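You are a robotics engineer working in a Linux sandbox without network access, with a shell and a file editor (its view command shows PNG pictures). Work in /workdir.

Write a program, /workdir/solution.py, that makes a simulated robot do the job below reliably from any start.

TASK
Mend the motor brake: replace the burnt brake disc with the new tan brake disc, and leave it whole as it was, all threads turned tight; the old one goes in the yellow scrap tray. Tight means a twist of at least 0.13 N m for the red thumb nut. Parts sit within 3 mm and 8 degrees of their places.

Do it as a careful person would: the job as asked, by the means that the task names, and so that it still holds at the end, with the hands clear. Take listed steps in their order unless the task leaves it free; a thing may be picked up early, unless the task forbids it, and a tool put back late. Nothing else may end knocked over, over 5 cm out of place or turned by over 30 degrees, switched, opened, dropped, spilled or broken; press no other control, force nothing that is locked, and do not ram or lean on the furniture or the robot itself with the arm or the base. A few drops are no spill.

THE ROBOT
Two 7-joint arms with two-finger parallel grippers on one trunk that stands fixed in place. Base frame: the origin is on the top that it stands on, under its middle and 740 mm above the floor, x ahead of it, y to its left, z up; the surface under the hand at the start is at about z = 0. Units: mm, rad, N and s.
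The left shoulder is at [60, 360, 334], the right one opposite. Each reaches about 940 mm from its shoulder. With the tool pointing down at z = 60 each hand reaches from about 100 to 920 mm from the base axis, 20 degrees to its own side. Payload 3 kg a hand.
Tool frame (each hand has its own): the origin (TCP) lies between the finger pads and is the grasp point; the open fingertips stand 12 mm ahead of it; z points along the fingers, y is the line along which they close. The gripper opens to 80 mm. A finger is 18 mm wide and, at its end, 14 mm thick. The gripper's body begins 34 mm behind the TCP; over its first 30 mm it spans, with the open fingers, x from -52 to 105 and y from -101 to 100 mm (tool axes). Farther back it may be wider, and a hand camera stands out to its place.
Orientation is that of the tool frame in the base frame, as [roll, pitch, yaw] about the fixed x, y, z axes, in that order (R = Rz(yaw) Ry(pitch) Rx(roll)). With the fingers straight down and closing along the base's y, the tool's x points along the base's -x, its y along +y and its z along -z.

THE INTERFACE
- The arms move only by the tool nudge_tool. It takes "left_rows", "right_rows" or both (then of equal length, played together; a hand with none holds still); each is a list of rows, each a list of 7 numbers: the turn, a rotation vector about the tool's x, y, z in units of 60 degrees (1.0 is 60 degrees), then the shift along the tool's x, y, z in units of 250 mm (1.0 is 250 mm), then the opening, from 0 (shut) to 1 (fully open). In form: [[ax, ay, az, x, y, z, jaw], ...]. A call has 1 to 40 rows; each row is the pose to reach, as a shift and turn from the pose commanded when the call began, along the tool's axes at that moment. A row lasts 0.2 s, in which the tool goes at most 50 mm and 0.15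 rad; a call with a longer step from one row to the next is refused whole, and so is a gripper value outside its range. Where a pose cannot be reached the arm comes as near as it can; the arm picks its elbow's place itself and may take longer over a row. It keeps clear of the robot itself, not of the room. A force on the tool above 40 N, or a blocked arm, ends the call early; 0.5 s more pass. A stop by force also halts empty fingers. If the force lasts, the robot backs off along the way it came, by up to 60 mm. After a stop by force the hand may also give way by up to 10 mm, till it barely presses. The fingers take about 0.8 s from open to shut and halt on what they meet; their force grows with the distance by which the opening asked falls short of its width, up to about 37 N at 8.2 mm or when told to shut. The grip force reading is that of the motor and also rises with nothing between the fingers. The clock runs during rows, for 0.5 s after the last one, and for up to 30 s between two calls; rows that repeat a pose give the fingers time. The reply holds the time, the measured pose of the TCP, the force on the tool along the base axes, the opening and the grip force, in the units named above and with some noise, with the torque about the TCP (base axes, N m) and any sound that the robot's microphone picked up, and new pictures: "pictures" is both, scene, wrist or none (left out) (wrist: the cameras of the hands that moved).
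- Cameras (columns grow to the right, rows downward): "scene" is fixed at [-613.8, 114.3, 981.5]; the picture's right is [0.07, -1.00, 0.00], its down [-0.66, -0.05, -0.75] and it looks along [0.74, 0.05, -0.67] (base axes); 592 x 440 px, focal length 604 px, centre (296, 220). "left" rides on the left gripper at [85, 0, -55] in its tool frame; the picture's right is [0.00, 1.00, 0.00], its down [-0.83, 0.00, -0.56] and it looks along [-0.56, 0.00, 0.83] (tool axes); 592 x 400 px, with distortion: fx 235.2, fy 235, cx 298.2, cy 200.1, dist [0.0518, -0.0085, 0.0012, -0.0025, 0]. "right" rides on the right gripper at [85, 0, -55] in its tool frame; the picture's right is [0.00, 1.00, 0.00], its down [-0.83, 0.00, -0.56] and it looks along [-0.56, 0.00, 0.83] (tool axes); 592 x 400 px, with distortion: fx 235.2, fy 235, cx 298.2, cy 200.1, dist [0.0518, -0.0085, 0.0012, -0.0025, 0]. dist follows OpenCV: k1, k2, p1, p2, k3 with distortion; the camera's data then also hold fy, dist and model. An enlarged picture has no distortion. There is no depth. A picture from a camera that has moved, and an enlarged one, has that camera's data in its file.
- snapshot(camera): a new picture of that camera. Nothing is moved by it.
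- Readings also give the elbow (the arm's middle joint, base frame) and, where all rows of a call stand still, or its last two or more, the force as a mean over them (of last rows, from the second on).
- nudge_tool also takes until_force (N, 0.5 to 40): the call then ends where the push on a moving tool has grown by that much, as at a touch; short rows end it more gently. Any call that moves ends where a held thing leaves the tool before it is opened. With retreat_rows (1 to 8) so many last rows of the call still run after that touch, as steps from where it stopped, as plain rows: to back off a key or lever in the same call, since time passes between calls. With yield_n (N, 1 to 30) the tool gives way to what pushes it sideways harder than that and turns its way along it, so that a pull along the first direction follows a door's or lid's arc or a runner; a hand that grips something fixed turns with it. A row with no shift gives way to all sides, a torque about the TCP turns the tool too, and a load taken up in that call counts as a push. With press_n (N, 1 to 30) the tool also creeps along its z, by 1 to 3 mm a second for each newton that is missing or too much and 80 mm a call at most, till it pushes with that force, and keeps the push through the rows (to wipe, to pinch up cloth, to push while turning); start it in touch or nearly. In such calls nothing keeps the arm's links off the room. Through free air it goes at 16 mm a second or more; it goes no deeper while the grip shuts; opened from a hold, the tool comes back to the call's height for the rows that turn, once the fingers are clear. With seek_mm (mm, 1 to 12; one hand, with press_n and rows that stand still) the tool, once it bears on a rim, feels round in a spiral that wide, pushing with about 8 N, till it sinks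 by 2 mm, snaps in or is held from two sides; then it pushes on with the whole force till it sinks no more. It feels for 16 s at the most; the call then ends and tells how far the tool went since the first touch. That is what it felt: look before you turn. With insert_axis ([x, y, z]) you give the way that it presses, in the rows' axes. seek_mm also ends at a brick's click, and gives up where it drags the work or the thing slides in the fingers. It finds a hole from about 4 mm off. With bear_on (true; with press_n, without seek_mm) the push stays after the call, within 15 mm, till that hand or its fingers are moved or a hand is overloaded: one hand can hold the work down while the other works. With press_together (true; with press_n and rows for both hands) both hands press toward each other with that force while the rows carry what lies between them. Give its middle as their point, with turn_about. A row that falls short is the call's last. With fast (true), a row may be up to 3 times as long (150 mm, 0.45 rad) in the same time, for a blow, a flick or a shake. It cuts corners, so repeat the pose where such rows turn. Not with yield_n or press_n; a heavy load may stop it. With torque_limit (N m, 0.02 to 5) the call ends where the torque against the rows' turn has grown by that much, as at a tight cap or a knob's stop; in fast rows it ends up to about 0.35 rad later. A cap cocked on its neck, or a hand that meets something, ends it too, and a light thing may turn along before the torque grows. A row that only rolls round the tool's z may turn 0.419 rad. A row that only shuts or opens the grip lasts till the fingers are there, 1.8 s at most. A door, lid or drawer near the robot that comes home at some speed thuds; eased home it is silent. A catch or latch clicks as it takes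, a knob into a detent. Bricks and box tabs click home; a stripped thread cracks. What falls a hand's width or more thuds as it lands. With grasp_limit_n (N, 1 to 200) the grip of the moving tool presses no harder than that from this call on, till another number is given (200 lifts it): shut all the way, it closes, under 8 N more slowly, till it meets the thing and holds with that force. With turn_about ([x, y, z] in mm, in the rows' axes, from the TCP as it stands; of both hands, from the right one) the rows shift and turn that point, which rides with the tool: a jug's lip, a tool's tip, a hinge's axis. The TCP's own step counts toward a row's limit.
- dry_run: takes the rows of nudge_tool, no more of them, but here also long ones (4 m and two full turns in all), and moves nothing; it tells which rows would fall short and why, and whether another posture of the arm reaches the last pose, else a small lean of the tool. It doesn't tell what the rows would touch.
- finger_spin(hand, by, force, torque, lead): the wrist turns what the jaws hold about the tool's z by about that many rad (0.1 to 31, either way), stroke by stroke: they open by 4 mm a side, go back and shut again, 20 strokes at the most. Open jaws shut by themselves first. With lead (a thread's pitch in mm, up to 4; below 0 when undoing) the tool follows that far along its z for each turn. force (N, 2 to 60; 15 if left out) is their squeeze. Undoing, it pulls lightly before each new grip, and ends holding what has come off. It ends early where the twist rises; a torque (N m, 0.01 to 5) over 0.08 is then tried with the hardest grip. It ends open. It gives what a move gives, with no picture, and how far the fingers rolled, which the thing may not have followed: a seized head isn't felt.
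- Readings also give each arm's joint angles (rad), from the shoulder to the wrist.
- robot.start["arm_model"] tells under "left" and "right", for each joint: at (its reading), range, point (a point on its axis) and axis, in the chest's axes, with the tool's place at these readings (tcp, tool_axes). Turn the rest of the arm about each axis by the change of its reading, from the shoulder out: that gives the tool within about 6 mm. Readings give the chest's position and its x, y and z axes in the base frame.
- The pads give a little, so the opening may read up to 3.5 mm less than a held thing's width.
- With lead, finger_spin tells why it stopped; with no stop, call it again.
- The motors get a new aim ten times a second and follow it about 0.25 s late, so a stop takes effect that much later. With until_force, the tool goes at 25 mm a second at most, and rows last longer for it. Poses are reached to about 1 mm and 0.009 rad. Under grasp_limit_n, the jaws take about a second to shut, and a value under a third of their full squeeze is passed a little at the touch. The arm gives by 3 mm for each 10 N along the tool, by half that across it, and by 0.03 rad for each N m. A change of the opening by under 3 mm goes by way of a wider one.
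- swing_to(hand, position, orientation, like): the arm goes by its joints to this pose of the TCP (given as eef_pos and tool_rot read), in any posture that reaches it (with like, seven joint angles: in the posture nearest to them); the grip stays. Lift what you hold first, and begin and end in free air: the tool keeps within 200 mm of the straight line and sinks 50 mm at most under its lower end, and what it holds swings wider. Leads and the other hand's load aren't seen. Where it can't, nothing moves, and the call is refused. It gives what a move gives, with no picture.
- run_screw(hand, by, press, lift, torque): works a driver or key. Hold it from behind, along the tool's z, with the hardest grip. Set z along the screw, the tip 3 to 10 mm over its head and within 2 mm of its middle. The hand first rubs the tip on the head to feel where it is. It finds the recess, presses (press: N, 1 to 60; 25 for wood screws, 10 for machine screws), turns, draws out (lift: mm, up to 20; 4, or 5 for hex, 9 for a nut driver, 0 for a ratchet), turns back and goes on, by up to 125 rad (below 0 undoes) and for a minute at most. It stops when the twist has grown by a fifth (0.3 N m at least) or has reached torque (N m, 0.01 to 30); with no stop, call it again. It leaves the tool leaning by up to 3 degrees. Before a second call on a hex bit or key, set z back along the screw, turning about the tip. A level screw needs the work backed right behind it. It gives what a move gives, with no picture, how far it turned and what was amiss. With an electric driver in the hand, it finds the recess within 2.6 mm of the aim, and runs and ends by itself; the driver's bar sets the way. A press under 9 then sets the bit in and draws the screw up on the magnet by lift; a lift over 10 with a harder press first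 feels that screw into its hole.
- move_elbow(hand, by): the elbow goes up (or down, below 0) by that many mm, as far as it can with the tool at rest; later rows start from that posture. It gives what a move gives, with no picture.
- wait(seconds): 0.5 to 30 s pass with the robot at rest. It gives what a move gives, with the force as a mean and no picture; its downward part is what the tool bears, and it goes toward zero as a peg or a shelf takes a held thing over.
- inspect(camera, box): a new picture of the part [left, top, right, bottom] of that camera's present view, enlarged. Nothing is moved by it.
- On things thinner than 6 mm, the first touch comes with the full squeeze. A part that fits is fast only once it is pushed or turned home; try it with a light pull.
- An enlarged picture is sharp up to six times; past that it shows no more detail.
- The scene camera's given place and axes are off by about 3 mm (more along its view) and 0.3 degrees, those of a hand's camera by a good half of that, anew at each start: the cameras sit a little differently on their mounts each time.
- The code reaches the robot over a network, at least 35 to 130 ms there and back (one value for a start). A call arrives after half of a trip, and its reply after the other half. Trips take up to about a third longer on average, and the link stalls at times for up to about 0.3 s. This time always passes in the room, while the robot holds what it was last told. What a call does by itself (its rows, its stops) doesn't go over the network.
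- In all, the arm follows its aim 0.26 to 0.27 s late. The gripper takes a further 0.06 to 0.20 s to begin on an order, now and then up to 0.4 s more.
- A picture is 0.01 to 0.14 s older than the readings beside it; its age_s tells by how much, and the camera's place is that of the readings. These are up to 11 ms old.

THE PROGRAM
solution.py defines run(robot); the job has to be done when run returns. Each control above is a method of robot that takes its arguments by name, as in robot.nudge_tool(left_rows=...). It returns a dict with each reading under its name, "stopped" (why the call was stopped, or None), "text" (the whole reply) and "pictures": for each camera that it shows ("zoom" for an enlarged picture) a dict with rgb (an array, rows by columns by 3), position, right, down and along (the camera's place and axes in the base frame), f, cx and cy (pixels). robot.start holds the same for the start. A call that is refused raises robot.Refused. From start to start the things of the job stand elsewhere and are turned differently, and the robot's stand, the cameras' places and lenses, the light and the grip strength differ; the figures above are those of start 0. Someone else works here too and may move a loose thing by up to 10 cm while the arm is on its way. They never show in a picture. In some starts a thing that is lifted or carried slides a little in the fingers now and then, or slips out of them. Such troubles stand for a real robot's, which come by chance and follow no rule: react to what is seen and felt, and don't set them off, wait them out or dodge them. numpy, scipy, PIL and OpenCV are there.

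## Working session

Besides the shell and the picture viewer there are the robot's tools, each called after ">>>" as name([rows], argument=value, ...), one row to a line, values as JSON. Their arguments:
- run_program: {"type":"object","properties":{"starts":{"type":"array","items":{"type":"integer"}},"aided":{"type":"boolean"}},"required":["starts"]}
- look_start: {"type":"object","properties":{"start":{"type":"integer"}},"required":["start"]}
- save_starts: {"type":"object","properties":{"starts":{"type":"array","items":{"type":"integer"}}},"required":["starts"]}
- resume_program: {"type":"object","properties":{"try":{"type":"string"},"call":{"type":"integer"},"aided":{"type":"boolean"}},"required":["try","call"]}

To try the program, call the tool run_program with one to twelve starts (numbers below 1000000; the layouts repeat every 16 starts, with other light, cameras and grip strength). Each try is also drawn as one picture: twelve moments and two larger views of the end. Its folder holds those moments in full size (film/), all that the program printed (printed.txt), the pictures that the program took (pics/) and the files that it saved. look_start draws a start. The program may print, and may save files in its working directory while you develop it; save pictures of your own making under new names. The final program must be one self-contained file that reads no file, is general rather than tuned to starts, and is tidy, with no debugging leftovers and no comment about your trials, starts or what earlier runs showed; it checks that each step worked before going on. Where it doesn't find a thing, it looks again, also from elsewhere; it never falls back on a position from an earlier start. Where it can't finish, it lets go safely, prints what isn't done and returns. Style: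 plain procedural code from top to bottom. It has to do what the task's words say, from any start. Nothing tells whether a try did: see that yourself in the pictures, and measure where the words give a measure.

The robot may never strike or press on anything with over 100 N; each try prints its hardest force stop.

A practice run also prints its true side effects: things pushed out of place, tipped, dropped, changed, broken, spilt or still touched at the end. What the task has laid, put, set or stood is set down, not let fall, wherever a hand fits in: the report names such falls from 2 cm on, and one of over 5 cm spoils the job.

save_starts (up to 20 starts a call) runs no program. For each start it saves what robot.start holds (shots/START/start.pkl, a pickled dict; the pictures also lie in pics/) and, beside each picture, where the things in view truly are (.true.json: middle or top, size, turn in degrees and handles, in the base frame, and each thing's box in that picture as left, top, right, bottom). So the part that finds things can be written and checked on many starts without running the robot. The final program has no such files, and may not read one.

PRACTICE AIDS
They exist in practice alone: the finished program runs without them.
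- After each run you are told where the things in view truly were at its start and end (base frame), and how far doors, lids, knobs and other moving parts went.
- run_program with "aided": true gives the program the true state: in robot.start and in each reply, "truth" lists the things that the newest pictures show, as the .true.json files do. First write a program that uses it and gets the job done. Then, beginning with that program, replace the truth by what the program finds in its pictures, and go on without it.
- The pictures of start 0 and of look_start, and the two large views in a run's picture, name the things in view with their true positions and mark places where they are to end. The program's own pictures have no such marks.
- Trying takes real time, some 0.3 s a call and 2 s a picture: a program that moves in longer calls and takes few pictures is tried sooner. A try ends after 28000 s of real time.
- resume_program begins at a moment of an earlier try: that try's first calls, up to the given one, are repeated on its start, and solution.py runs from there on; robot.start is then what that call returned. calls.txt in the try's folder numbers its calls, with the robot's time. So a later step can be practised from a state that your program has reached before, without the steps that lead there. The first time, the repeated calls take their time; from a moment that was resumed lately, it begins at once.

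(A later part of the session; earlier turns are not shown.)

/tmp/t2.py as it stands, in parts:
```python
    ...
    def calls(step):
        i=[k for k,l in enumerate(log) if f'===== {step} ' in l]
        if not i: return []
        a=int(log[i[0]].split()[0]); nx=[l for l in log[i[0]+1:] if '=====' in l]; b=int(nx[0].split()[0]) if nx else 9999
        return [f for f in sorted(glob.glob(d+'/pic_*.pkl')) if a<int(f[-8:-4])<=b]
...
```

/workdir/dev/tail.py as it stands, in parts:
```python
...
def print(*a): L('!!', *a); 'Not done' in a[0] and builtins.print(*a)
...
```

```bash
cd /workdir; sed -n 1000,1500p dev/main.py
```

```text
            return
        found = next(filter(None, (examine(robot, name, *hunch) for hunch in hunches(robot, name))), None)
        if found is None:
            raise RuntimeError(f"the {name} is nowhere to be seen")
        origin, axes = found
        floor, level = 4 * in_tray(origin), axes[2, 2] > np.cos(3 / part["radius"])
        if (level and origin[2] < floor + 4) or (name == "burnt disc" and floor and origin[2] < 30):
            places[name] = np.array([*origin[:2], floor, yaw_of(axes)])
        elif level and name in NUTS and np.linalg.norm(origin - loose_seat(name)[:3]) < 4:
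            places[name] = loose_seat(name)
        else:
            doubts[name] = origin
            take_askew(robot, name, origin, axes)
            (turn_over if upside_down(name, held["lean"]) else park)(robot)
    raise RuntimeError(f"the {name} cannot be stood upright")


def pick(robot, name, leans=LEANS, yaw=None):
    """Look where a part is now, and take hold of it."""
    kind, part = kind_of(name), PARTS[kind_of(name)]
    for _ in range(5):
        recover(robot, name)
        if on_brake(name) and kind == "nut":
            return unscrew(robot, name)
        place, skip = places[name], fitted() if on_brake(name) else [name]
        set_jaws(robot, part["opening"])
        poses = free_poses(lambda *angles: grip_pose(kind, place, *angles), part["opening"], skip, leans,
                           hand()[3] if yaw is None else yaw)
        pose = approach(robot, poses, 60, needed=False)
        found = place if on_brake(name) and "plate" in seats else None
        if found is None and pose is not None and in_sight(place, part["radius"], hand(), skip):
            found = measure(robot, name)
        if found is None:
            doubts[name] = places.pop(name)
            recover(robot, name)
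            set_jaws(robot, part["opening"])
        else:
            places[name] = found
        if np.linalg.norm((places[name] - place)[:3]) < 3:
            if pose is None:
                raise RuntimeError(f"there is no room to grip the {name}")
            descend(robot, name, grip_pose(kind, places[name], *pose[3:]))
            return grasp(robot, name, places[name][:3], turn("z", places[name][3]))
    raise RuntimeError(f"the {name} was not found")


def lower(robot, pose):
    """Lower the held part till it bears; tell whether that was at about the expected height."""
    if move(robot, raised(pose, 8), step=5, until_force=4):
        if move(robot, raised(pose, -14), step=1.5, until_force=3):
            return False
    return hand()[2] < pose[2] + 10


def free_spots(name, others):
    """Spots of bare bench for a part, within easy reach and out of the way; best first."""
    radius, cells = PARTS[kind_of(name)]["radius"], GRID[::3, ::3]

    def distance(point):
        return np.linalg.norm(cells - point[:2], axis=-1)

    reach, brake = distance(world["shoulders"]["right"]), distance(seats["cover"])
    tall = 50 * (name == "cover")
    # Each margin with what is tight for it, and what is ample.
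    margins = [(world["room"][::3, ::3] - radius, 12, 35), (world["edge"][::3, ::3], 125, 190),
               (reach, 350, 420), (-reach, -785, -690 - tall), (brake - radius, 100 + tall, 135 + 3 * tall),
               (cells[..., 0], 60, 130), (distance(np.zeros(2)), 150, 200),
               (distance(world["shoulders"]["left"]), 220, 300),
               (gap(np.dstack([cells, 0 * reach]), world["tray"]) - radius, 15 + tall, 40 + tall)]
    for other, place in others.items():
        wide = 50 * ("cover" in (name, other))
        margins.append((distance(place) - radius - PARTS[kind_of(other)]["radius"], 20 + wide / 2, 45 + wide))
    margins += [(distance(point) - radius, 70, 80) for point in world["occupied"]]
    margins += [(gap(np.dstack([cells, 0 * reach + WRIST]), block) + tall, 105, 160) for block in solids["leaflet"]]
    pinch = np.array([(ample - margin) / (ample - tight) for margin, tight, ample in margins]).clip(0)
    good, cost = pinch.max(axis=0) < 1.45, brake / 200 + np.sum(pinch ** 2, axis=0) + 10 * (pinch.max(axis=0) > 1)
    return [np.array([*cell, 0]) for cell in cells[good][np.argsort(cost[good])]]


def roomy(kind, at):
    """Whether the upright hand would have room to take such a part from this spot."""
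    return bool(free_poses(lambda *angles: grip_pose(kind, at, *angles), PARTS[kind]["opening"], (), [0], 0, 10))


def parking_poses(name):
    """Poses that stand the held part on the bench, leaving room for the plate while that is to come.

    A part that cannot be righted with one grip goes where the hand can lean the other way for the next.
    """
    kind, others = kind_of(name), dict(places)
    if on_brake("plate"):
        others.update(next(({"plate": at} for at in free_spots("plate", others) if roomy("plate", at)), {}))
    level = wrap(held["lean"] - np.pi * upside_down(name, held["lean"]))
    lean = np.clip(level, -0.5, 0.8)
    plans = [([lean], abs(level - lean) > 0.6)]
    if held["askew"]:
        plans.append((np.linspace(lean, 0, 9), False))
    for leans, regrip in plans:
        for at in free_spots(name, others):
            if roomy(kind, at):
                poses = free_poses(lambda *angles: carry_pose(at, *angles), release_opening(), (), leans, hand()[3], 10)
                if regrip:
                    again = [grip_pose(kind, at, pose[3], 0.3 - lean) for pose in poses]
                    poses = [pose for pose, grip in zip(poses, again) if in_reach(grip) and clearance([grip], 40) > 20]
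                yield from [pose for pose in poses if pose[3] - bearing(at) < 2.4][:1]


def park(robot):
    """Stand the held part on a free spot of the bench."""
    name = held["name"]
    for _ in range(4):
        pose = approach(robot, parking_poses(name), 35)
        if lower(robot, pose):
            release(robot)
            (places if name in places else doubts)[name][2] = 0
            return
        world["occupied"].append(pose[:2])
    raise RuntimeError(f"there is no free spot for the {name}")


def insert(robot, name):
    """Set the held part on its seat and press it home."""
    part, seat = PARTS[kind_of(name)], seats[name]
    match = hand()[3] + wrap(seat[3] - held_place()[3])
    yaws = match + (part["period"] or np.pi / 12) * np.arange(-24, 25)
    yaws = sorted(yaws, key=lambda yaw: abs(yaw - hand()[3]) + (0 if name == "disc" else 9 * abs(wrap(yaw - match))))
    poses = (carry_pose(seat, yaw, 0) for yaw in yaws)
    pose = approach(robot, (pose for pose in poses if in_reach(pose) and clearance([pose], 60, fitted()) > 5), 135 - seat[2])
    feel_in(robot, pose, part["entry"] - seat[2])
    play(robot, [roll_row(0)] * 8, press_n=12)


def feel_in(robot, pose, depth):
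    """Lower the held part into its fit, feeling round about wherever it stands up on an edge."""
    move(robot, raised(pose, depth + 8), step=5, until_force=4)
    move(robot, raised(pose, -5), step=2, until_force=4)
    for twist in (0, 0, 0.07, -0.14, 0.21, -0.28, None):
        if hand()[2] < pose[2] + min(0.65 * depth, 10):
            return
        if twist is None or (twist and not PARTS[kind_of(held["name"])]["period"]):
            raise RuntimeError(f"the {held['name']} does not go on")
        if twist:
            play(robot, [roll_row(twist * k / 8) for k in range(1, 9)], press_n=6, torque_limit=0.12)
        play(robot, [roll_row(0)] * 5, press_n=10, seek_mm=4)


def feel_height(robot, name):
    """How far a part under the hand stands over its seat, felt with the fingertips."""
    opening, level = PARTS[kind_of(name)]["probe"]
    pose = np.array([*seats[name][:2], seats[name][2] + level + 12, hand()[3], 0])
    set_jaws(robot, opening)
    if move(robot, raised(pose, 7), step=3, until_force=3):
        move(robot, raised(pose, -5), step=0.7, until_force=3)
    height = hand()[2] - pose[2]
    move(robot, raised(hand(), 25))
    return height


# ---------------------------------------------------------------- the nuts

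def stroke_middle(name):
    """The yaw at which the jaws stand square to the line from a stud to the shaft."""
    seat = seats[name]
    inward = np.arctan2(*(seats["plate"] - seat)[1::-1])
    for yaw in sorted(inward + np.pi * np.arange(-2, 3), key=lambda yaw: abs(yaw - bearing(seat) - 0.8)):
        poses = [grip_pose("nut", seat, yaw + end * STROKE / 2, 0) for end in (-1, 0, 1)]
        if all(map(in_reach, poses)) and clearance(poses, 27, fitted()).min() > 5:
            return yaw
    raise RuntimeError(f"there is no room to turn {name}")


def stroke_pose(name, way):
    """The pose from which a nut on its stud is turned; way 1 does it up."""
    return grip_pose("nut", places[name], stroke_middle(name) + way * STROKE / 2, 0)


def reach_nut(robot, name, way):
    """Bring the open fingers down round a nut on its stud."""
    set_jaws(robot, PARTS["nut"]["opening"])
    pose = approach(robot, [stroke_pose(name, way)], 30)
    if not move(robot, pose, step=4, until_force=6):
        raise RuntimeError(f"the hand met something over {name}")


def grip_anew(robot, name, way):
    """Let go of the nut, roll back to the beginning of a stroke and grip it there."""
    pose = stroke_pose(name, way)
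    set_jaws(robot, PARTS["nut"]["opening"])
    back = hand()[3] - pose[3]
    if abs(back) > 0.1:
        play(robot, [roll_row(back * k / 5, world["opening"]) for k in range(1, 6)])
    move(robot, pose)
    set_jaws(robot, 0)
    if abs(reading("grip_width") - PARTS["nut"]["width"]) > 2.5:
        del places[name]
        raise RuntimeError(f"{name} is not on its stud")


def strokes(robot, name, way, **options):
    """Give a nut four strokes, about one turn, and end with it gripped; tell whether they ran through."""
    grip_anew(robot, name, way)
    forth = [roll_row(way * STROKE * k / 4) for k in range(5)]
    back = [roll_row(way * STROKE * k / 4, PARTS["nut"]["opening"]) for k in range(4, -1, -1)]
    height = places[name][2] - seats[name][2] - way * 4 * STROKE / (2 * np.pi)
    places[name] = seats[name] + [0, 0, np.clip(height, 0, THREAD), 0]
    return play(robot, forth[1:] + (back + forth) * 3, **options)


def comes_off(robot):
    """Pull lightly at the gripped nut and tell whether it follows."""
    start = hand()
    move(robot, raised(start, 4), step=2)
    return hand()[2] - start[2] > 2 and reading("contact_force")[2] > -3


def unscrew(robot, name):
    reach_nut(robot, name, -1)
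    for _ in range(12):
        strokes(robot, name, -1)
        if places[name][2] > seats[name][2] + THREAD - 0.1:
            low = hand()[2]
            if comes_off(robot):
                return grasp(robot, name, places[name][:3] + (hand()[2] - low) * UP, np.eye(3))
    raise RuntimeError(f"{name} does not come off")


def set_on_stud(robot, name):
    loose, middle = loose_seat(name), stroke_middle(name)
    pose = approach(robot, [carry_pose(loose, np.clip(hand()[3], middle - 0.6, middle + 0.6), 0)], 30)
    feel_in(robot, pose, PARTS["nut"]["entry"] - loose[2])
    held.clear()
    places[name] = loose


def run_down(robot, name):
    """Start the nut between the fingers on its thread, and turn it till it bears."""
    for _ in range(4):
        strokes(robot, name, 1, press_n=4, torque_limit=0.12)
        if not comes_off(robot):
            break
        move(robot, raised(hand(), -8), step=1.5, until_force=3)
        places[name] = loose_seat(name)
    else:
        raise RuntimeError(f"{name} does not take the thread")
    for _ in range(12):
        if not strokes(robot, name, 1, torque_limit=0.1):
            set_jaws(robot, PARTS["nut"]["opening"])
            move(robot, raised(hand(), 30))
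            height = feel_height(robot, name)
            places[name] = seats[name] + [0, 0, np.clip(height, 0, THREAD), 0]
            if height < 1.3:
                return
            reach_nut(robot, name, 1)
    raise RuntimeError(f"{name} does not run down")


def turn_against(robot, name, twist):
    """Do a nut up by one slow stroke, as far as this twist takes it; return how far the hand turned."""
    grip_anew(robot, name, 1)
    start = hand()[3]
    play(robot, [roll_row(STROKE * k / 24) for k in range(1, 25)], torque_limit=twist)
    return start - hand()[3]


def tighten(robot, name):
    """Turn a nut well past the twist asked for, till a fresh grip meets a firm twist at once."""
    reach_nut(robot, name, 1)
    for _ in range(4):
        turn_against(robot, name, 0.28)
        turn_against(robot, name, 0.28)
        if turn_against(robot, name, 0.18) < 0.25:
            places[name] = seats[name].copy()
            set_jaws(robot, PARTS["nut"]["opening"])
            move(robot, raised(hand(), 30))
            return
    raise RuntimeError(f"{name} does not get tight")


# ---------------------------------------------------------------- the job

def make_room(robot):
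    """Lift both hands and stand the left arm aside."""
    note(robot.nudge_tool(left_rows=[[0, 0, 0, 0, 0, -0.16 * k, 1] for k in (1, 2, 3)],
                          right_rows=[[0, 0, 0, 0, 0, -0.12 * k, 1] for k in (1, 2, 3)]))
    perch(robot, "left", ASIDE)


def survey(robot):
    """Find the bare bench, the tray, the brake and the new disc."""
    overhead = lookouts(robot)
    map_bench([dict(robot.start["pictures"][side], opening=80) for side in ("left", "right")] + overhead)
    locate_tray(robot, overhead)
    brakes = spots("brake", overhead)
    if not brakes:
        raise RuntimeError("the brake is nowhere to be seen")
    seats["cover"] = np.array([*brakes[0][:2], PARTS["cover"]["seat"], 0])
    places["cover"] = seats["cover"].copy()
    solids["brake"] = [solid(brakes[0], 72, 125)]
    solids["clutter"] = [solid(at, 17, 19) for at in spots("clutter", overhead)]
    for at in spots("disc", overhead, [world["tray"], *solids["brake"]])[:1]:
        places["disc"] = np.array([*at, 0])


def take_off(robot, name):
    recover(robot, name)
    if on_brake(name):
        pick(robot, name)
        if name == "cover" and held_place()[2] > 40:
            seats[name] = held_place() * [1, 1, 0, 1] + [0, 0, PARTS[name]["seat"], 0]
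        park(robot)


def measure_brake(robot):
    """Find the open brake's axis and studs, and with them the error of the camera's mount."""
    centre, pictures = seats["cover"][:3] * [1, 1, 0], []
    set_jaws(robot, 80)
    for off, aside, height in ((1.6, 60, 215), (3.0, 80, 165), (1.0, 85, 160), (-0.2, 60, 270), (-1.4, 70, 175)):
        yaw = bearing(centre) + off
        approach(robot, [np.array([*(centre + (85 - aside) * heading(yaw) + height * UP), yaw, 0])], 0)
        pictures.append(zoom(robot, centre + 100 * UP, 76))
    values, at = level_view(pictures[0], "red", centre + 102 * UP, np.eye(3), 62)
    yaw = np.angle(np.sum((values > 0.12) * np.exp(3j * np.angle(at)))) / 3
    outline = [(points + at + PARTS[kind]["seat"] * UP, shade)
               for kind, at in zip(["wheel"] + 3 * ["nut"], [0, *STUDS]) for points, shade in PARTS[kind]["outline"]]
    spread = [5, 5, 0, 0, 0, 0.1, 1.7, 1.7, 1.7, 0.003, 0.003, 0.003]
    centre, axes, share = fit_outline(pictures, outline, centre, turn("z", yaw), spread, 4)
    if share < 0.6:
        world["mount"] = np.zeros(6)
        raise RuntimeError("the open brake does not look as it should")
    yaw = yaw_of(axes)
    solids["brake"] = [solid(centre, 82, 12), solid(centre, 68, 78), solid(centre, 10, 122)]
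    seats["cover"][:2] = centre[:2]
    for name in ("wheel", "plate", "burnt disc"):
        seats[name] = np.array([*centre[:2], PARTS[kind_of(name)]["seat"], yaw])
    for name, stud in zip(NUTS, STUDS):
        seats[name] = np.array([*(centre + axes @ stud)[:2], PARTS["nut"]["seat"], 0])
        solids["brake"] += [solid(seats[name], 6, 87), solid(seats[name], 4, 105)]
    places.update({name: seat.copy() for name, seat in seats.items() if name != "cover"})


def measure_square(robot):
    """Find how the shaft's square is turned, from the hole of the disc on it."""
    seat, pictures = seats["burnt disc"], []
    for off in (1.4, 0.6, -0.2):
        yaw = bearing(seat) + off
        approach(robot, [np.array([*(seat[:3] + 65 * heading(yaw) + 100 * UP), yaw, 0])], 0)
        pictures.append(zoom(robot, seat[:3] + 18 * UP, 20))
    seats["disc"] = np.array([*seat[:3], square_turn(pictures, seat[:3], np.eye(3))])


def tray_poses(pose_at, leans):
    """Poses pose_at(spot, yaw, lean) for spots about the middle of the tray's floor."""
    middle, _, _, axes, _, _ = world["tray"]
    floor = [np.array([*(middle + axes @ shift), 4]) for shift in ((0, 0), (14, 0), (-14, 0), (0, 14), (0, -14))]
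    return [pose for at in floor
            for pose in free_poses(lambda *angles: pose_at(at, *angles), 38, ["burnt disc"], leans, bearing(at), 2)]


def scrap_old_disc(robot):
    name = "burnt disc"
    recover(robot, name)
    if in_tray(places[name]):
        return
    plans = tray_poses(lambda *plan: grip_pose("burnt", *plan), LEANS[::2])
    pick(robot, name, sorted(LEANS, key=lambda lean: abs(lean - plans[0][4])) if plans else LEANS)
    for _ in range(4):
        before = world["tray"][0]
        pose = approach(robot, tray_poses(carry_pose, held["lean"] + np.array(LEANS[:9])), 125)
        locate_tray(robot, [look(robot)])
        if np.linalg.norm(world["tray"][0] - before) < 10:
            move(robot, raised(pose, 35), step=15)
            if lower(robot, pose):
                release(robot)
                move(robot, raised(hand(), 30))
                if measure(robot, name) is None:
                    doubts[name] = places.pop(name)
                    recover(robot, name)
                if in_tray(places[name]):
                    return
                break
    raise RuntimeError("the burnt disc is not in the tray")


def pick_upright(robot, name, yaw=None):
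    """Take a fresh hold of a part with the hand upright, by way of a free spot if it stands in a tight one."""
    for _ in range(3):
        pick(robot, name, yaw=yaw)
        if abs(held["lean"]) < 0.04:
            return
        park(robot)
    raise RuntimeError(f"the {name} cannot be taken upright")


def refit(robot, name):
    pick_upright(robot, name)
    insert(robot, name)
    release(robot)
    places[name] = seats[name].copy()
    if abs(feel_height(robot, name)) > 1.5:
        doubts[name] = places.pop(name)
        raise RuntimeError(f"the {name} is not on its seat")


def refit_nut(robot, name):
    recover(robot, name)
    if on_brake(name):
        reach_nut(robot, name, 1)
    else:
        pick_upright(robot, name, stroke_middle(name))
        set_on_stud(robot, name)
    run_down(robot, name)


JOB = [
    ("make room", make_room),
    ("look the bench over", survey),
    ("take off the cover", take_off, "cover"),
    ("measure the brake", measure_brake),
    ("take off the code wheel", take_off, "wheel"),
    *[(f"take off {name}", take_off, name) for name in NUTS],
    ("take off the pressure plate", take_off, "plate"),
    ("measure the shaft's square", measure_square),
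    ("put the burnt disc in the tray", scrap_old_disc),
    ("fit the new disc", refit, "disc"),
    ("refit the pressure plate", refit, "plate"),
    *[(f"refit {name}", refit_nut, name) for name in NUTS],
    *[(f"tighten {name}", tighten, name) for name in NUTS],
    ("refit the code wheel", refit, "wheel"),
    ("refit the cover", refit, "cover"),
]


def attempt(robot, text, step, *arguments):
    """Do one step of the job, beginning it anew after a trouble; tell whether it got done."""
    for _ in range(5):
        try:
            if held:
                park(robot)
            straighten(robot)
            step(robot, *arguments)
            return True
        except (RuntimeError, robot.Refused) as trouble:
            print(f"{text}: {trouble}")
            if not held:
                withdraw(robot)
    return False


def begin(robot):
    world.update(side="right", aim=np.zeros(3), mount=np.zeros(6), opening=80, berth=14, occupied=[], failed=[])
    world["lens"] = keep(robot.start, "right")
    left, right = (np.add(robot.start["arm_model"][side]["point"][0], now["chest position"])[:2]
                   for side in ("left", "right"))
    world["shoulders"] = dict(left=left, right=right)
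    solids["robot"] = [solid((0, 0), 45, 100), solid((0, 0), 70, 1), solid(left, 85, 400), solid(left, 100, 10),
                       solid(right, 100, 10)]
    solids["leaflet"] = []


def run(robot):
    begin(robot)
    for done, entry in enumerate(JOB):
        if not attempt(robot, *entry):
            print("Not done:", ", ".join(text for text, *_ in JOB[done:]))
            break
    withdraw(robot)
```

```bash
cd /workdir; ls runs/043_start128 runs/043_start128/film | head -40; cat runs/043_start128/printed.txt; echo; cat runs/043_start143/printed.txt; head -5 runs/043_start128/calls.txt; ls runs/043_start128/pics | wc -l; cat dev/tail.py; cat dev/build.py
```

```text
runs/043_start128:
calls.txt
film
film.png
pics
printed.txt
solution.py

runs/043_start128/film:
00_0s.png
01_40s.png
02_78s.png
03_127s.png
04_211s.png
05_301s.png
06_378s.png
07_533s.png
08_733s.png
09_902s.png
10_1053s.png
11_1173s.png
refit nut 1: the nut 1 cannot be taken upright
refit nut 1: the nut 1 cannot be taken upright
refit nut 1: the nut 1 cannot be taken upright
refit nut 1: the nut 1 cannot be taken upright
refit nut 1: the nut 1 cannot be taken upright
Not done: refit nut 1, refit nut 2, refit nut 3, tighten nut 1, tighten nut 2, tighten nut 3, refit the code wheel, refit the cover

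fit the new disc: the hand cannot get there
fit the new disc: the disc slipped out of the fingers
fit the new disc: the disc cannot be stood upright
fit the new disc: the disc cannot be stood upright
fit the new disc: the disc cannot be stood upright
Not done: fit the new disc, refit the pressure plate, refit nut 1, refit nut 2, refit nut 3, tighten nut 1, tighten nut 2, tighten nut 3, refit the code wheel, refit the cover
1 1.2 s nudge_tool
2 4.3 s swing_to
3 4.4 s dry_run
4 6.0 s nudge_tool
5 7.7 s nudge_tool
96


# ======================= development hooks =======================
import pickle, base64, zlib, time, builtins, traceback, functools
np.set_printoptions(precision=2, suppress=True, linewidth=200)
_log = open('log.txt', 'w'); _n = [0]; _depth = [0]; _wall = [1e9]
def L(*a): builtins.print((f"{_n[0]:4d} {now.get('time', 0):6.1f} " + ' '.join(str(x) for x in a)).replace('array', '').replace('np.float64', '').replace('np.', '').replace('  ', ' ').replace('  ', ' ').replace('(right hand): the force on the tool changed by as much as', 'touch'), file=_log, flush=True)
def print(*a): L('!!', *a); 'Not done' in a[0] and builtins.print(*a)
def T(r, names=None):
    t = r.get('truth'); t = t['things'] if isinstance(t, dict) else t
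    return [x for x in t or [] if not names or any(n in x['name'] for n in names)]
class Proxy:
    def __init__(s, r): s.r = r; s.start = r.start; s.Refused = r.Refused
    def __getattr__(s, k):
        def f(**kw):
            _n[0] += 1
            r = getattr(s.r, k)(**kw)
            if k == 'dry_run':
                if 'every row' not in r['text']: L('dry', r['text'][28:120])
                return r
            e = r.get('right_elbow')
            if e: _wall[0] = min(_wall[0], (844 - e[0] + e[1]) / 1.414)
            snd = {a: b for a, b in r.items() if 'sound' in a or 'heard' in a or 'micro' in a}
            if r.get('stopped') or snd or (VERBOSE and k == 'nudge_tool'):
                sd = 'left' if 'left_rows' in kw else 'right'
                L('  >', sd[0], len(kw.get(sd + '_rows', [])), {a: b for a, b in kw.items() if 'rows' not in a}, (r.get('stopped') or '').replace('(right hand): the force on the tool changed by as much as', 'touch').replace('(right hand): ', '')[:60], snd or '', r[sd + '_eef_pos'], 'F', r[sd + '_contact_force'], 'T', r[sd + '_wrist_torque'][2], [x['yaw'] for x in T(r, ['thumb']) if np.linalg.norm(np.subtract(x['centre'][:2], r['right_eef_pos'][:2])) < 4], 'w', r[sd + '_grip_width'])
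            if k == 'move_elbow': L('elbow', now['right_elbow'], '->', e, 'tcp', np.subtract(r['right_eef_pos'], now['right_eef_pos']))
            if k == 'inspect' and not VERBOSE is None and False:
                xs = [x for x in T(r) if 'centre' in x and np.linalg.norm(np.array(x['centre'][:2]) - now['right_eef_pos'][:2]) < 25]
                if xs: L('  true', [(x['name'].split()[-1], x['centre'], x.get('yaw'), x.get('tilt')) for x in xs])
            return r
        return f
def _trace(name, show=lambda a, r: r):
    fn = globals()[name]
    @functools.wraps(fn)
    def g(*a, **k):
        _depth[0] += 1
        try: r = fn(*a, **k)
        finally: _depth[0] -= 1
        L(name, show(a, r)); return r
    globals()[name] = g
_quiet = [0]; _fo = fit_outline
def fit_outline(*a):
    r = _fo(*a)
    if not _quiet[0] and a[1] is not TRAY: L('fit_outline', r[0], np.degrees(Rotation.from_matrix(r[1]).as_rotvec()), round(r[2], 2))
    return r
_ff = fit_fallen
def fit_fallen(pictures, kind, point, reach):
    _quiet[0] = 1; t0 = time.time(); r = _ff(pictures, kind, point, reach); _quiet[0] = 0
    xs = [x for x in T(now, [NAMES[kind]])]
    pickle.dump(([{k: v for k, v in p.items() if k not in ('warm', 'cool', 'light', 'dark', 'red', 'sooty')} for p in pictures], kind, point, reach, dict(places), world['mount'], xs, r), open(f'exam_{_n[0]:04d}.pkl', 'wb'))
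    L('EXAM', kind, point.round(), reach, len(pictures), '->', r and ((r[0] + r[1][:, 2] * PARTS[kind]['height'] / 2).round(1), round(np.degrees(np.arccos(r[1][2, 2])))), 'true', [(x['centre'], x['tilt']) for x in xs if np.linalg.norm(x['centre'] - point) < 2 * reach], f'{time.time() - t0:.0f}s')
    return r
_rng = np.random.default_rng(); _drops = {}; _travel = travel
def travel(robot, way):
    if CHAOS and world['side'] == 'right' and held and kind_of(held['name']) in ONLY and not held['askew'] and not held.get('rolled'):
        held['rolled'] = True; key = (_step[0], held['name'])
        if _rng.random() < CHAOS and _drops.get(key, 0) < 1 + (held['name'] in NUTS):
            _drops[key] = _drops.get(key, 0) + 1
            poses = path(hand(), way, 30)[:37]
            near = [k for k, p in enumerate(poses) if np.linalg.norm(p[:2] - seats['cover'][:2]) < 100 and k > 0]
            k = _rng.choice(near) if near and _rng.random() < 0.75 else _rng.integers(len(poses))
            if held['name'] == 'cover': k = _rng.choice([k for k, p in enumerate(poses) if not 20 < np.linalg.norm(p[:2] - seats['cover'][:2]) < 170])
            rows = rows_for((poses + poses[-1:] * 3)[:k + 3])
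            for row in rows[k:]: row[6] = (held['width'] + 14) / 80
            L('CHAOS', held['name'], 'at', poses[k], 'off axis', round(np.linalg.norm(poses[k][:2] - seats['cover'][:2])))
            note(robot.nudge_tool(right_rows=rows)); world['aim'] = tool()[0]
            play(robot, [roll_row(0, 0)]); name = held['name']; held.clear(); raise RuntimeError('chaos: fingers shut on something')
    return _travel(robot, way)
_step = [0]
NAMES = {'cover': 'cover', 'wheel': 'wheel', 'nut': 'thumb', 'plate': 'plate', 'disc': 'tan brake', 'burnt': 'burnt'}
def truly():
    if not held: return ''
    p = held_place(); xs = [x for x in T(now, [NAMES[kind_of(held['name'])]])]
    if not xs: return 'unseen'
    mid = p[:3] + tool()[1] @ tool_axes(0, held['lean']).T @ [0, 0, PARTS[kind_of(held['name'])]['height'] / 2]
    x = min(xs, key=lambda x: np.linalg.norm(x['centre'] - mid))
    return 'HELD', held['name'], (x['centre'] - mid).round(1), x.get('tilt'), reading('grip_width')
_trace('approach', lambda a, r: (r, 'q', np.round(reading('joint angles'), 1), truly()))
_trace('turn_against', lambda a, r: (a[1:], round(r, 2), now['right_wrist_torque'][2], now['right_grip_force'])); _trace('feel_height', lambda a, r: (a[1], round(r, 1))); _trace('lower', lambda a, r: (r, hand()[2] - a[1][2])); _trace('comes_off', lambda a, r: (r, now['right_contact_force']))
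_trace('square_turn', lambda a, r: np.degrees(r)); _trace('locate_tray', lambda a, r: world['tray'][0])
_trace('grasp', lambda a, r: (a[1], held['at'], round(held['lean'], 2), reading('grip_width'), reading('grip_force'), reading('contact_force')))
_trace('feel_in', lambda a, r: hand() - a[1]); _trace('measure_brake', lambda a, r: (world['mount'] * [1, 1, 1, 1e3, 1e3, 1e3], seats['plate']))
_trace('swing', lambda a, r: (a[1], now[a[1] + '_eef_pos'], np.round(now[a[1] + '_joint angles'], 1), now[a[1] + '_elbow'], now['stopped']))
_pics = [0]; _keep = keep
def keep(reply, name):
    p = _keep(reply, name); _pics[0] += 1
    pickle.dump((dict(p), world.get('mount'), dict(held), T(reply)), open(f'pic_{_n[0]:04d}.pkl', 'wb')); return p
_play = play
def play(robot, rows, **options):
    name, z0 = held.get('name'), hand()
    try: return _play(robot, rows, **options)
    except RuntimeError:
        at = hand(); L('SLIP', name, 'from', z0, 'at', at)
        robot.wait(seconds=0.7); r = robot.snapshot(camera='scene'); xs = T(r, [NAMES[kind_of(name)]]); L('LANDED', name, [(x['centre'], x['yaw'], x['tilt']) for x in xs])
        raise
def run(robot):
    robot = Proxy(robot); t0 = time.time()
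    first, last = FIRST, LAST
    if STATES and robot.start['time'] > 0:
        _n[0], first, STATE = STATES[min(STATES, key=lambda t: abs(t - robot.start['time']))]; last = min(LAST, first + STEPS - 1)
        for d, v in zip((world, solids, places, seats, held), pickle.loads(zlib.decompress(base64.b64decode(STATE)))): d.update(v)
        if 'side' not in world:
            world.update(side='right', berth=14, shoulders=dict(left=world['left shoulder'], right=world['shoulder'])); world.setdefault('failed', []); world.setdefault('occupied', [])
            solids['robot'][2] = solid(world['left shoulder'], 85, 400)
        solids['wall'] = [wall_behind(GRID[world['edge'] > 0])]
        note(robot.start); world['aim'] = tool()[0]
    else: begin(robot)
    try:
        if EXTRA and extra(robot): return
        for i, entry in enumerate(JOB):
            if i < first or i > last: continue
            _step[0] = i; L('=====', i, entry[0], f'real {time.time() - t0:.0f} wall {_wall[0]:.0f}')
            if not attempt(robot, *entry): print('Not done:', entry[0]); break
            pickle.dump((_n[0], (world, solids, places, seats, held)), open(f'state_{i + 1}.pkl', 'wb'))
        withdraw(robot); L('===== end', f'real {time.time() - t0:.0f} wall {_wall[0]:.0f}')
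    except Exception: L(traceback.format_exc()); builtins.print('CRASH')
"""build.py [clean] [at=RUN_startN:call[:lost name],...] [steps=n] [last=k] [first=k] [v] [extra=file] [chaos=p] [only=..]"""
import sys,pickle,zlib,base64,glob,numpy as np
a=dict((x.split('=')+[1])[:2] for x in sys.argv[1:])
s=open('/workdir/dev/main.py').read()
if 'clean' not in a:
    states={}
    for item in filter(None,a.get('at','').split(',')):
        run,call,*lost=item.split(':'); d=f'/workdir/runs/{run}'
        sts=sorted((pickle.load(open(f,'rb'))+(int(f.split('state_')[1][:-4]),) for f in glob.glob(d+'/state_*.pkl')),key=lambda x:x[2])
        if call.startswith('s'): c,st,first=[x for x in sts if x[2]==int(call[1:])][0]; call=c
        else: call=int(call); c,st,first=[x for x in sts if x[0]<=call][-1]
        for k in('room','edge'): st[0][k]=st[0][k].round().astype(np.int16)
        st[0]['lens']={k:v for k,v in st[0]['lens'].items() if k not in('warm','cool','light','dark','red')}; st[0]['lens']['rgb']=np.zeros_like(st[0]['lens']['rgb'])
        for n in lost: st[2].pop(n.replace('_',' '),None)
        t=float([l.split()[1] for l in open(d+'/calls.txt') if l.split()[0]==str(call)][0])
        states[t]=(call,first,base64.b64encode(zlib.compress(pickle.dumps(st,protocol=4),9)).decode()); print('resume',run,'at call',call,'step',first,'time',t)
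    s+=f"\n\nSTATES={states!r}\nFIRST={a.get('first',0)}\nSTEPS={a.get('steps',99)}\nLAST={a.get('last',99)}\nVERBOSE={'v' in a}\nCHAOS={a.get('chaos',0)}\nONLY={a.get('only','cover,wheel,nut,plate,disc,burnt')!r}\nEXTRA={'extra' in a}\n"+open('/workdir/dev/tail.py').read()
    if 'extra' in a: s+=open(a['extra']).read()
open('/workdir/solution.py','w').write(s); compile(s,'s','exec'); print(len(s))
```

View /workdir/runs/043_start128/film.png

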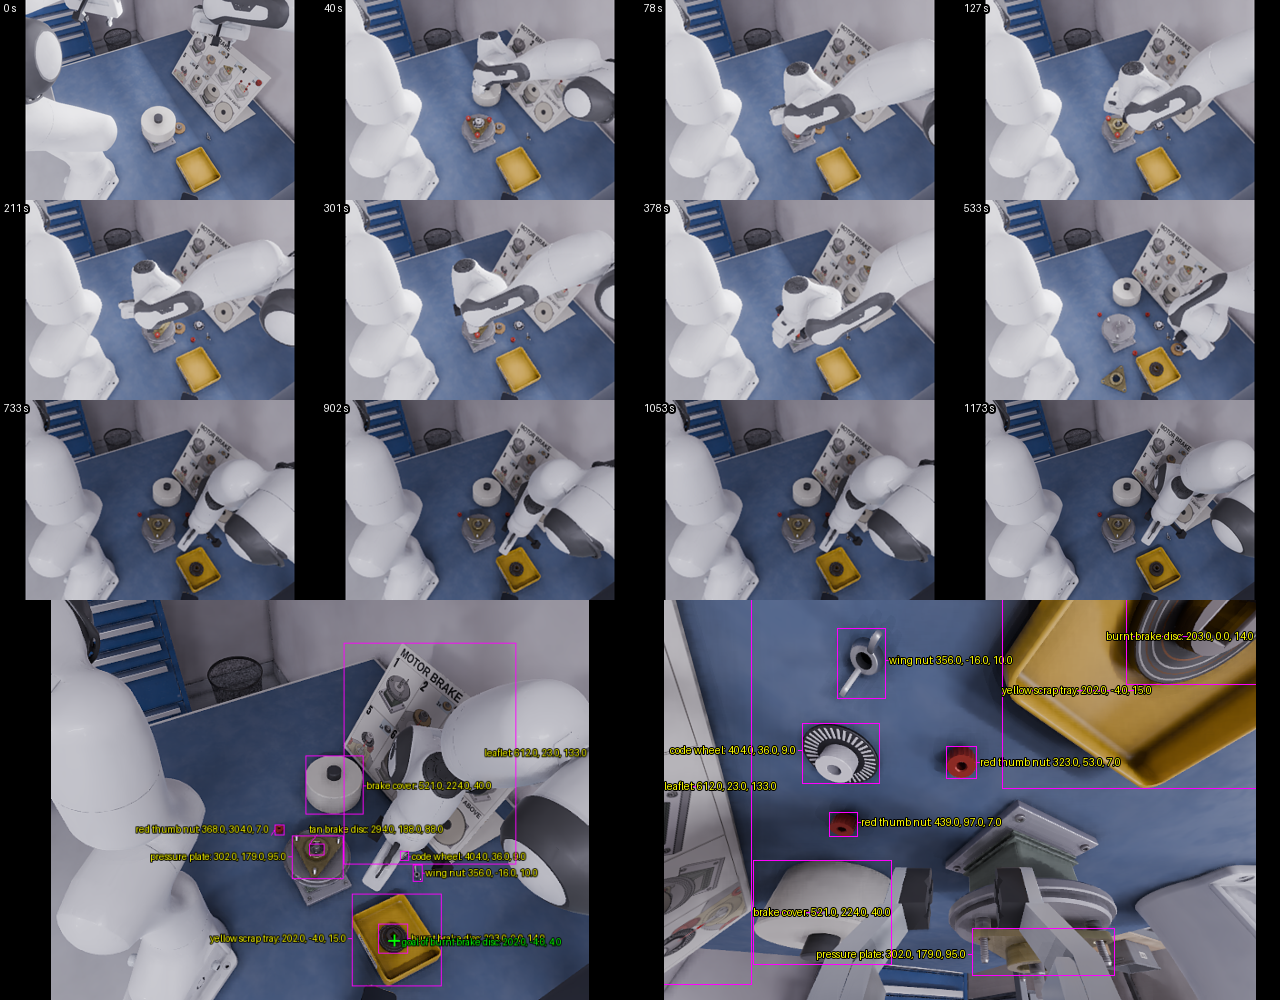

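View /workdir/runs/043_start143/film.png

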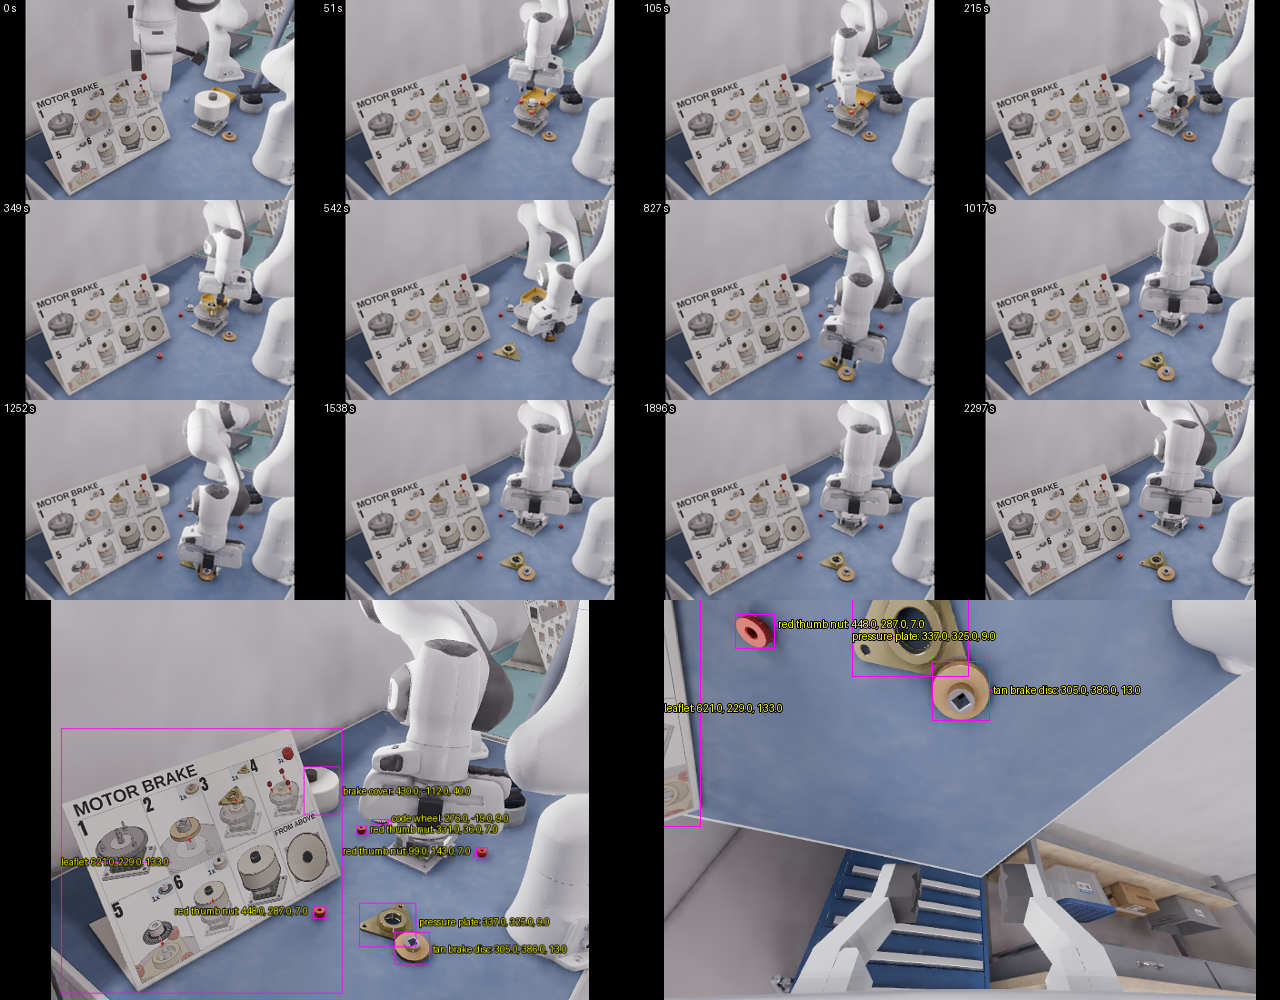

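```bash
cd /workdir; for s in 128 143; do echo == $s; python3 - <<EOF
import itertools
rows=[l.split() for l in open('runs/043_start$s/calls.txt')]
out=[]
for k,g in itertools.groupby(rows,key=lambda r:r[3]):
    g=list(g); out.append(f"{g[0][0]}@{float(g[0][1]):.0f}:{k[:4]}x{len(g)}")
print(' '.join(out[-260:]))
EOF
ls runs/043_start$s/pics | tail -50 | tr '\n' ' '; done
```

```text
== 128
1@1:nudgx1 2@4:swinx1 3@4:dry_x1 4@6:nudgx3 7@9:snapx1 8@9:dry_x1 9@12:nudgx1 10@12:snapx1 11@12:dry_x1 12@14:nudgx1 13@14:snapx1 14@14:dry_x1 15@16:nudgx1 16@16:snapx1 17@21:nudgx1 18@22:dry_x1 19@23:nudgx2 21@25:inspx1 22@29:nudgx2 24@30:dry_x1 25@33:nudgx7 32@42:dry_x1 33@44:nudgx3 36@47:inspx1 37@48:dry_x1 38@49:nudgx3 41@54:movex1 42@54:inspx1 43@54:dry_x1 44@55:nudgx4 48@60:inspx1 49@60:dry_x1 50@62:nudgx3 53@64:inspx1 54@64:dry_x1 55@66:nudgx3 58@69:inspx1 59@71:nudgx1 60@71:dry_x1 61@73:nudgx4 65@79:dry_x1 66@81:nudgx8 74@91:dry_x1 75@93:nudgx36 111@190:dry_x1 112@191:nudgx9 121@204:dry_x1 122@206:nudgx35 157@303:dry_x1 158@305:nudgx8 166@315:dry_x1 167@316:nudgx35 202@410:dry_x1 203@412:nudgx1 204@414:movex1 205@415:nudgx10 215@429:dry_x1 216@432:nudgx4 220@438:dry_x1 221@440:nudgx7 228@449:dry_x1 229@451:nudgx1 230@451:inspx1 231@452:dry_x1 232@453:nudgx2 234@455:inspx1 235@455:dry_x1 236@456:nudgx2 238@458:inspx1 239@461:nudgx1 240@461:dry_x1 241@463:nudgx3 244@470:dry_x1 245@473:nudgx2 247@474:snapx1 248@476:nudgx6 254@483:inspx1 255@484:nudgx1 256@485:dry_x1 257@486:nudgx4 261@490:dry_x1 262@492:nudgx3 265@494:inspx1 266@495:dry_x1 267@496:nudgx3 270@499:inspx1 271@499:dry_x1 272@501:nudgx4 276@506:inspx1 277@510:nudgx1 278@510:dry_x1 279@512:nudgx3 282@516:movex1 283@517:nudgx3 286@523:dry_x1 287@525:nudgx7 294@534:dry_x1 295@537:nudgx1 296@537:inspx1 297@541:nudgx2 299@542:dry_x1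 300@545:nudgx13 313@570:dry_x1 314@572:nudgx2 316@573:inspx1 317@577:nudgx2 319@579:dry_x1 320@581:nudgx14 334@608:dry_x1 335@610:nudgx1 336@610:inspx1 337@612:nudgx1 338@612:dry_x1 339@614:nudgx1 340@614:inspx1 341@614:dry_x1 342@616:nudgx3 345@619:inspx1 346@619:dry_x1 347@621:nudgx4 351@625:inspx1 352@628:snapx1 353@629:nudgx1 354@629:dry_x1 355@631:nudgx3 358@634:inspx1 359@634:dry_x1 360@636:nudgx3 363@638:inspx1 364@638:dry_x1 365@640:nudgx4 369@645:inspx1 370@649:nudgx2 372@651:dry_x1 373@653:nudgx2 375@655:dry_x1 376@657:nudgx3 379@659:inspx1 380@660:dry_x1 381@661:nudgx3 384@664:inspx1 385@664:dry_x1 386@666:nudgx4 390@672:movex1 391@672:inspx1 392@677:nudgx1 393@677:dry_x1 394@679:nudgx3 397@684:dry_x1 398@686:nudgx6 404@694:dry_x117 521@714:nudgx1 522@714:inspx1 523@718:nudgx2 525@719:dry_x1 526@720:nudgx6 532@728:dry_x127 659@747:nudgx1 660@748:inspx1 661@751:nudgx2 663@753:dry_x1 664@754:nudgx6 670@761:dry_x2 672@762:nudgx1 673@763:dry_x117 790@780:nudgx1 791@781:inspx1 792@784:nudgx2 794@786:dry_x9 803@789:nudgx6 809@799:dry_x164 973@826:nudgx1 974@826:inspx1 975@830:nudgx2 977@831:dry_x1 978@833:nudgx6 984@840:dry_x125 1109@860:nudgx1 1110@860:inspx1 1111@864:nudgx2 1113@865:dry_x1 1114@866:nudgx6 1120@873:dry_x2 1122@874:nudgx1 1123@875:dry_x119 1242@892:nudgx1 1243@892:inspx1 1244@895:nudgx2 1246@896:dry_x1 1247@898:nudgx6 1253@906:dry_x123 1376@925:nudgx1 1377@925:inspx1 1378@929:nudgx2 1380@930:dry_x1 1381@932:nudgx6 1387@939:dry_x111 1498@957:nudgx1 1499@958:inspx1 1500@961:nudgx2 1502@963:dry_x1 1503@964:nudgx6 1509@971:dry_x2 1511@972:nudgx1 1512@974:dry_x129 1641@994:nudgx1 1642@994:inspx1 1643@998:nudgx2 1645@999:dry_x1 1646@1000:nudgx6 1652@1008:dry_x119 1771@1027:nudgx1 1772@1027:inspx1 1773@1031:nudgx2 1775@1032:dry_x1 1776@1034:nudgx6 1782@1042:dry_x121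 1903@1061:nudgx1 1904@1061:inspx1 1905@1064:nudgx2 1907@1066:dry_x1 1908@1067:nudgx6 1914@1074:dry_x2 1916@1076:nudgx1 1917@1076:dry_x119 2036@1094:nudgx1 2037@1094:inspx1 2038@1098:nudgx2 2040@1099:dry_x1 2041@1100:nudgx6 2047@1107:dry_x121 2168@1126:nudgx1 2169@1126:inspx1 2170@1130:nudgx2 2172@1131:dry_x1 2173@1132:nudgx6 2179@1140:dry_x121 2300@1158:nudgx1 2301@1158:inspx1 2302@1162:nudgx2 2304@1164:dry_x1 2305@1165:nudgx7
2355_zoom.json 2355_zoom.png 266_zoom.json 266_zoom.png 271_zoom.json 271_zoom.png 275_zoom.json 275_zoom.png 284_right.json 284_right.png 292_zoom.json 292_zoom.png 303_zoom.json 303_zoom.png 308_zoom.json 308_zoom.png 315_zoom.json 315_zoom.png 336_zoom.json 336_zoom.png 357_zoom.json 357_zoom.png 378_zoom.json 378_zoom.png 382_zoom.json 382_zoom.png 387_zoom.json 387_zoom.png 393_zoom.json 393_zoom.png 394_right.json 394_right.png 401_zoom.json 401_zoom.png 406_zoom.json 406_zoom.png 412_zoom.json 412_zoom.png 422_zoom.json 422_zoom.png 428_zoom.json 428_zoom.png 435_zoom.json 435_zoom.png 567_zoom.json 567_zoom.png 706_zoom.json 706_zoom.png 838_zoom.json 838_zoom.png == 143
1444@1124:nudgx8 1452@1138:movex1 1453@1140:nudgx2 1455@1141:inspx1 1456@1141:dry_x3 1459@1143:nudgx3 1462@1146:inspx1 1463@1150:nudgx1 1464@1151:dry_x121 1585@1175:nudgx3 1588@1181:dry_x1 1589@1182:nudgx6 1595@1189:dry_x1 1596@1191:nudgx3 1599@1196:movex1 1600@1197:nudgx1 1601@1197:inspx1 1602@1198:dry_x2 1604@1200:nudgx10 1614@1214:inspx1 1615@1214:dry_x3 1618@1216:nudgx3 1621@1219:inspx1 1622@1224:nudgx1 1623@1224:dry_x121 1744@1248:nudgx3 1747@1253:dry_x1 1748@1255:nudgx6 1754@1262:dry_x1 1755@1264:nudgx3 1758@1270:movex1 1759@1270:nudgx1 1760@1271:inspx1 1761@1271:dry_x2 1763@1273:nudgx10 1773@1287:inspx1 1774@1288:dry_x3 1777@1290:nudgx3 1780@1293:inspx1 1781@1297:nudgx1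 1782@1298:dry_x121 1903@1322:nudgx3 1906@1328:dry_x1 1907@1329:nudgx6 1913@1336:dry_x1 1914@1338:nudgx3 1917@1343:movex1 1918@1344:nudgx1 1919@1344:inspx1 1920@1344:dry_x2 1922@1346:nudgx8 1930@1359:movex1 1931@1361:nudgx2 1933@1362:inspx1 1934@1362:dry_x3 1937@1364:nudgx3 1940@1367:inspx1 1941@1372:nudgx1 1942@1372:dry_x121 2063@1395:nudgx3 2066@1400:dry_x1 2067@1401:nudgx7 2074@1410:dry_x1 2075@1412:nudgx4 2079@1416:inspx1 2080@1417:dry_x2 2082@1419:nudgx1 2083@1420:movex1 2084@1422:nudgx9 2093@1434:inspx1 2094@1435:dry_x3 2097@1436:nudgx3 2100@1440:inspx1 2101@1445:nudgx1 2102@1445:dry_x121 2223@1469:nudgx3 2226@1474:dry_x1 2227@1475:nudgx6 2233@1483:dry_x1 2234@1485:nudgx3 2237@1490:movex1 2238@1491:nudgx1 2239@1491:inspx1 2240@1492:dry_x2 2242@1493:nudgx10 2252@1507:inspx1 2253@1508:dry_x3 2256@1510:nudgx3 2259@1513:inspx1 2260@1518:nudgx1 2261@1518:dry_x121 2382@1542:nudgx3 2385@1547:dry_x1 2386@1549:nudgx6 2392@1556:dry_x1 2393@1558:nudgx4 2397@1565:movex1 2398@1565:inspx1 2399@1565:dry_x2 2401@1567:nudgx10 2411@1581:inspx1 2412@1582:dry_x3 2415@1584:nudgx3 2418@1587:inspx1 2419@1591:nudgx1 2420@1592:dry_x121 2541@1616:nudgx3 2544@1622:dry_x1 2545@1623:nudgx6 2551@1630:dry_x1 2552@1632:nudgx4 2556@1638:movex1 2557@1638:inspx1 2558@1639:dry_x2 2560@1640:nudgx8 2568@1654:movex1 2569@1655:nudgx2 2571@1656:inspx1 2572@1657:dry_x3 2575@1658:nudgx3 2578@1662:inspx1 2579@1666:nudgx1 2580@1666:dry_x121 2701@1690:nudgx3 2704@1695:dry_x1 2705@1696:nudgx6 2711@1703:dry_x1 2712@1705:nudgx3 2715@1711:movex1 2716@1712:nudgx1 2717@1714:movex1 2718@1714:inspx1 2719@1714:dry_x2 2721@1716:nudgx8 2729@1729:movex1 2730@1731:nudgx2 2732@1732:inspx1 2733@1732:dry_x3 2736@1734:nudgx3 2739@1738:inspx1 2740@1742:nudgx1 2741@1743:dry_x121 2862@1767:nudgx3 2865@1772:dry_x1 2866@1773:nudgx6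 2872@1780:dry_x1 2873@1782:nudgx4 2877@1789:movex1 2878@1789:inspx1 2879@1789:dry_x2 2881@1792:nudgx8 2889@1805:movex1 2890@1807:nudgx2 2892@1808:inspx1 2893@1808:dry_x3 2896@1810:nudgx3 2899@1813:inspx1 2900@1818:nudgx1 2901@1819:dry_x121 3022@1842:nudgx3 3025@1847:dry_x1 3026@1848:nudgx7 3033@1857:dry_x1 3034@1859:nudgx4 3038@1870:inspx1 3039@1870:dry_x2 3041@1872:nudgx10 3051@1886:inspx1 3052@1886:dry_x3 3055@1888:nudgx3 3058@1891:inspx1 3059@1896:nudgx1 3060@1897:dry_x121 3181@1920:nudgx3 3184@1926:dry_x1 3185@1928:nudgx6 3191@1934:dry_x1 3192@1936:nudgx3 3195@1942:movex1 3196@1943:nudgx1 3197@1943:inspx1 3198@1943:dry_x2 3200@1945:nudgx10 3210@1959:inspx1 3211@1959:dry_x3 3214@1961:nudgx3 3217@1964:inspx1 3218@1968:nudgx1 3219@1969:dry_x121 3340@1991:nudgx3 3343@1996:dry_x1 3344@1998:nudgx6 3350@2004:dry_x1 3351@2006:nudgx4 3355@2013:movex1 3356@2013:inspx1 3357@2013:dry_x2 3359@2015:nudgx8 3367@2028:movex1 3368@2030:nudgx2 3370@2031:inspx1 3371@2031:dry_x3 3374@2033:nudgx3 3377@2036:inspx1 3378@2041:nudgx1 3379@2041:dry_x121 3500@2064:nudgx3 3503@2070:dry_x1 3504@2071:nudgx6 3510@2078:dry_x1 3511@2080:nudgx3 3514@2085:movex1 3515@2086:nudgx1 3516@2086:inspx1 3517@2086:dry_x2 3519@2088:nudgx10 3529@2102:inspx1 3530@2102:dry_x3 3533@2104:nudgx3 3536@2107:inspx1 3537@2113:nudgx1 3538@2113:dry_x121 3659@2136:nudgx3 3662@2141:dry_x1 3663@2143:nudgx6 3669@2150:dry_x1 3670@2152:nudgx4 3674@2158:movex1 3675@2159:inspx1 3676@2159:dry_x2 3678@2161:nudgx8 3686@2174:movex1 3687@2175:nudgx2 3689@2176:inspx1 3690@2177:dry_x5 3695@2179:nudgx3 3698@2182:inspx1 3699@2186:nudgx1 3700@2187:dry_x121 3821@2209:nudgx3 3824@2214:dry_x1 3825@2216:nudgx6 3831@2222:dry_x1 3832@2224:nudgx3 3835@2230:movex1 3836@2231:nudgx1 3837@2231:inspx1 3838@2231:dry_x2 3840@2233:nudgx8 3848@2246:movex1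 3849@2247:nudgx2 3851@2248:inspx1 3852@2249:dry_x3 3855@2251:nudgx3 3858@2254:inspx1 3859@2258:nudgx1 3860@2258:dry_x121 3981@2281:nudgx3 3984@2287:dry_x1 3985@2288:nudgx7
3442_zoom.json 3442_zoom.png 3581_zoom.json 3581_zoom.png 3594_zoom.json 3594_zoom.png 3602_zoom.json 3602_zoom.png 3741_zoom.json 3741_zoom.png 3755_zoom.json 3755_zoom.png 3764_zoom.json 3764_zoom.png 3904_zoom.json 3904_zoom.png 3918_zoom.json 3918_zoom.png 3925_zoom.json 3925_zoom.png 494_zoom.json 494_zoom.png 508_zoom.json 508_zoom.png 543_zoom.json 543_zoom.png 551_zoom.json 551_zoom.png 571_zoom.json 571_zoom.png 585_zoom.json 585_zoom.png 592_zoom.json 592_zoom.png 731_zoom.json 731_zoom.png 746_zoom.json 746_zoom.png 753_zoom.json 753_zoom.png 808_zoom.json 808_zoom.png 815_zoom.json 815_zoom.png 851_zoom.json 851_zoom.png 864_zoom.json 864_zoom.png 871_zoom.json 871_zoom.png 
```

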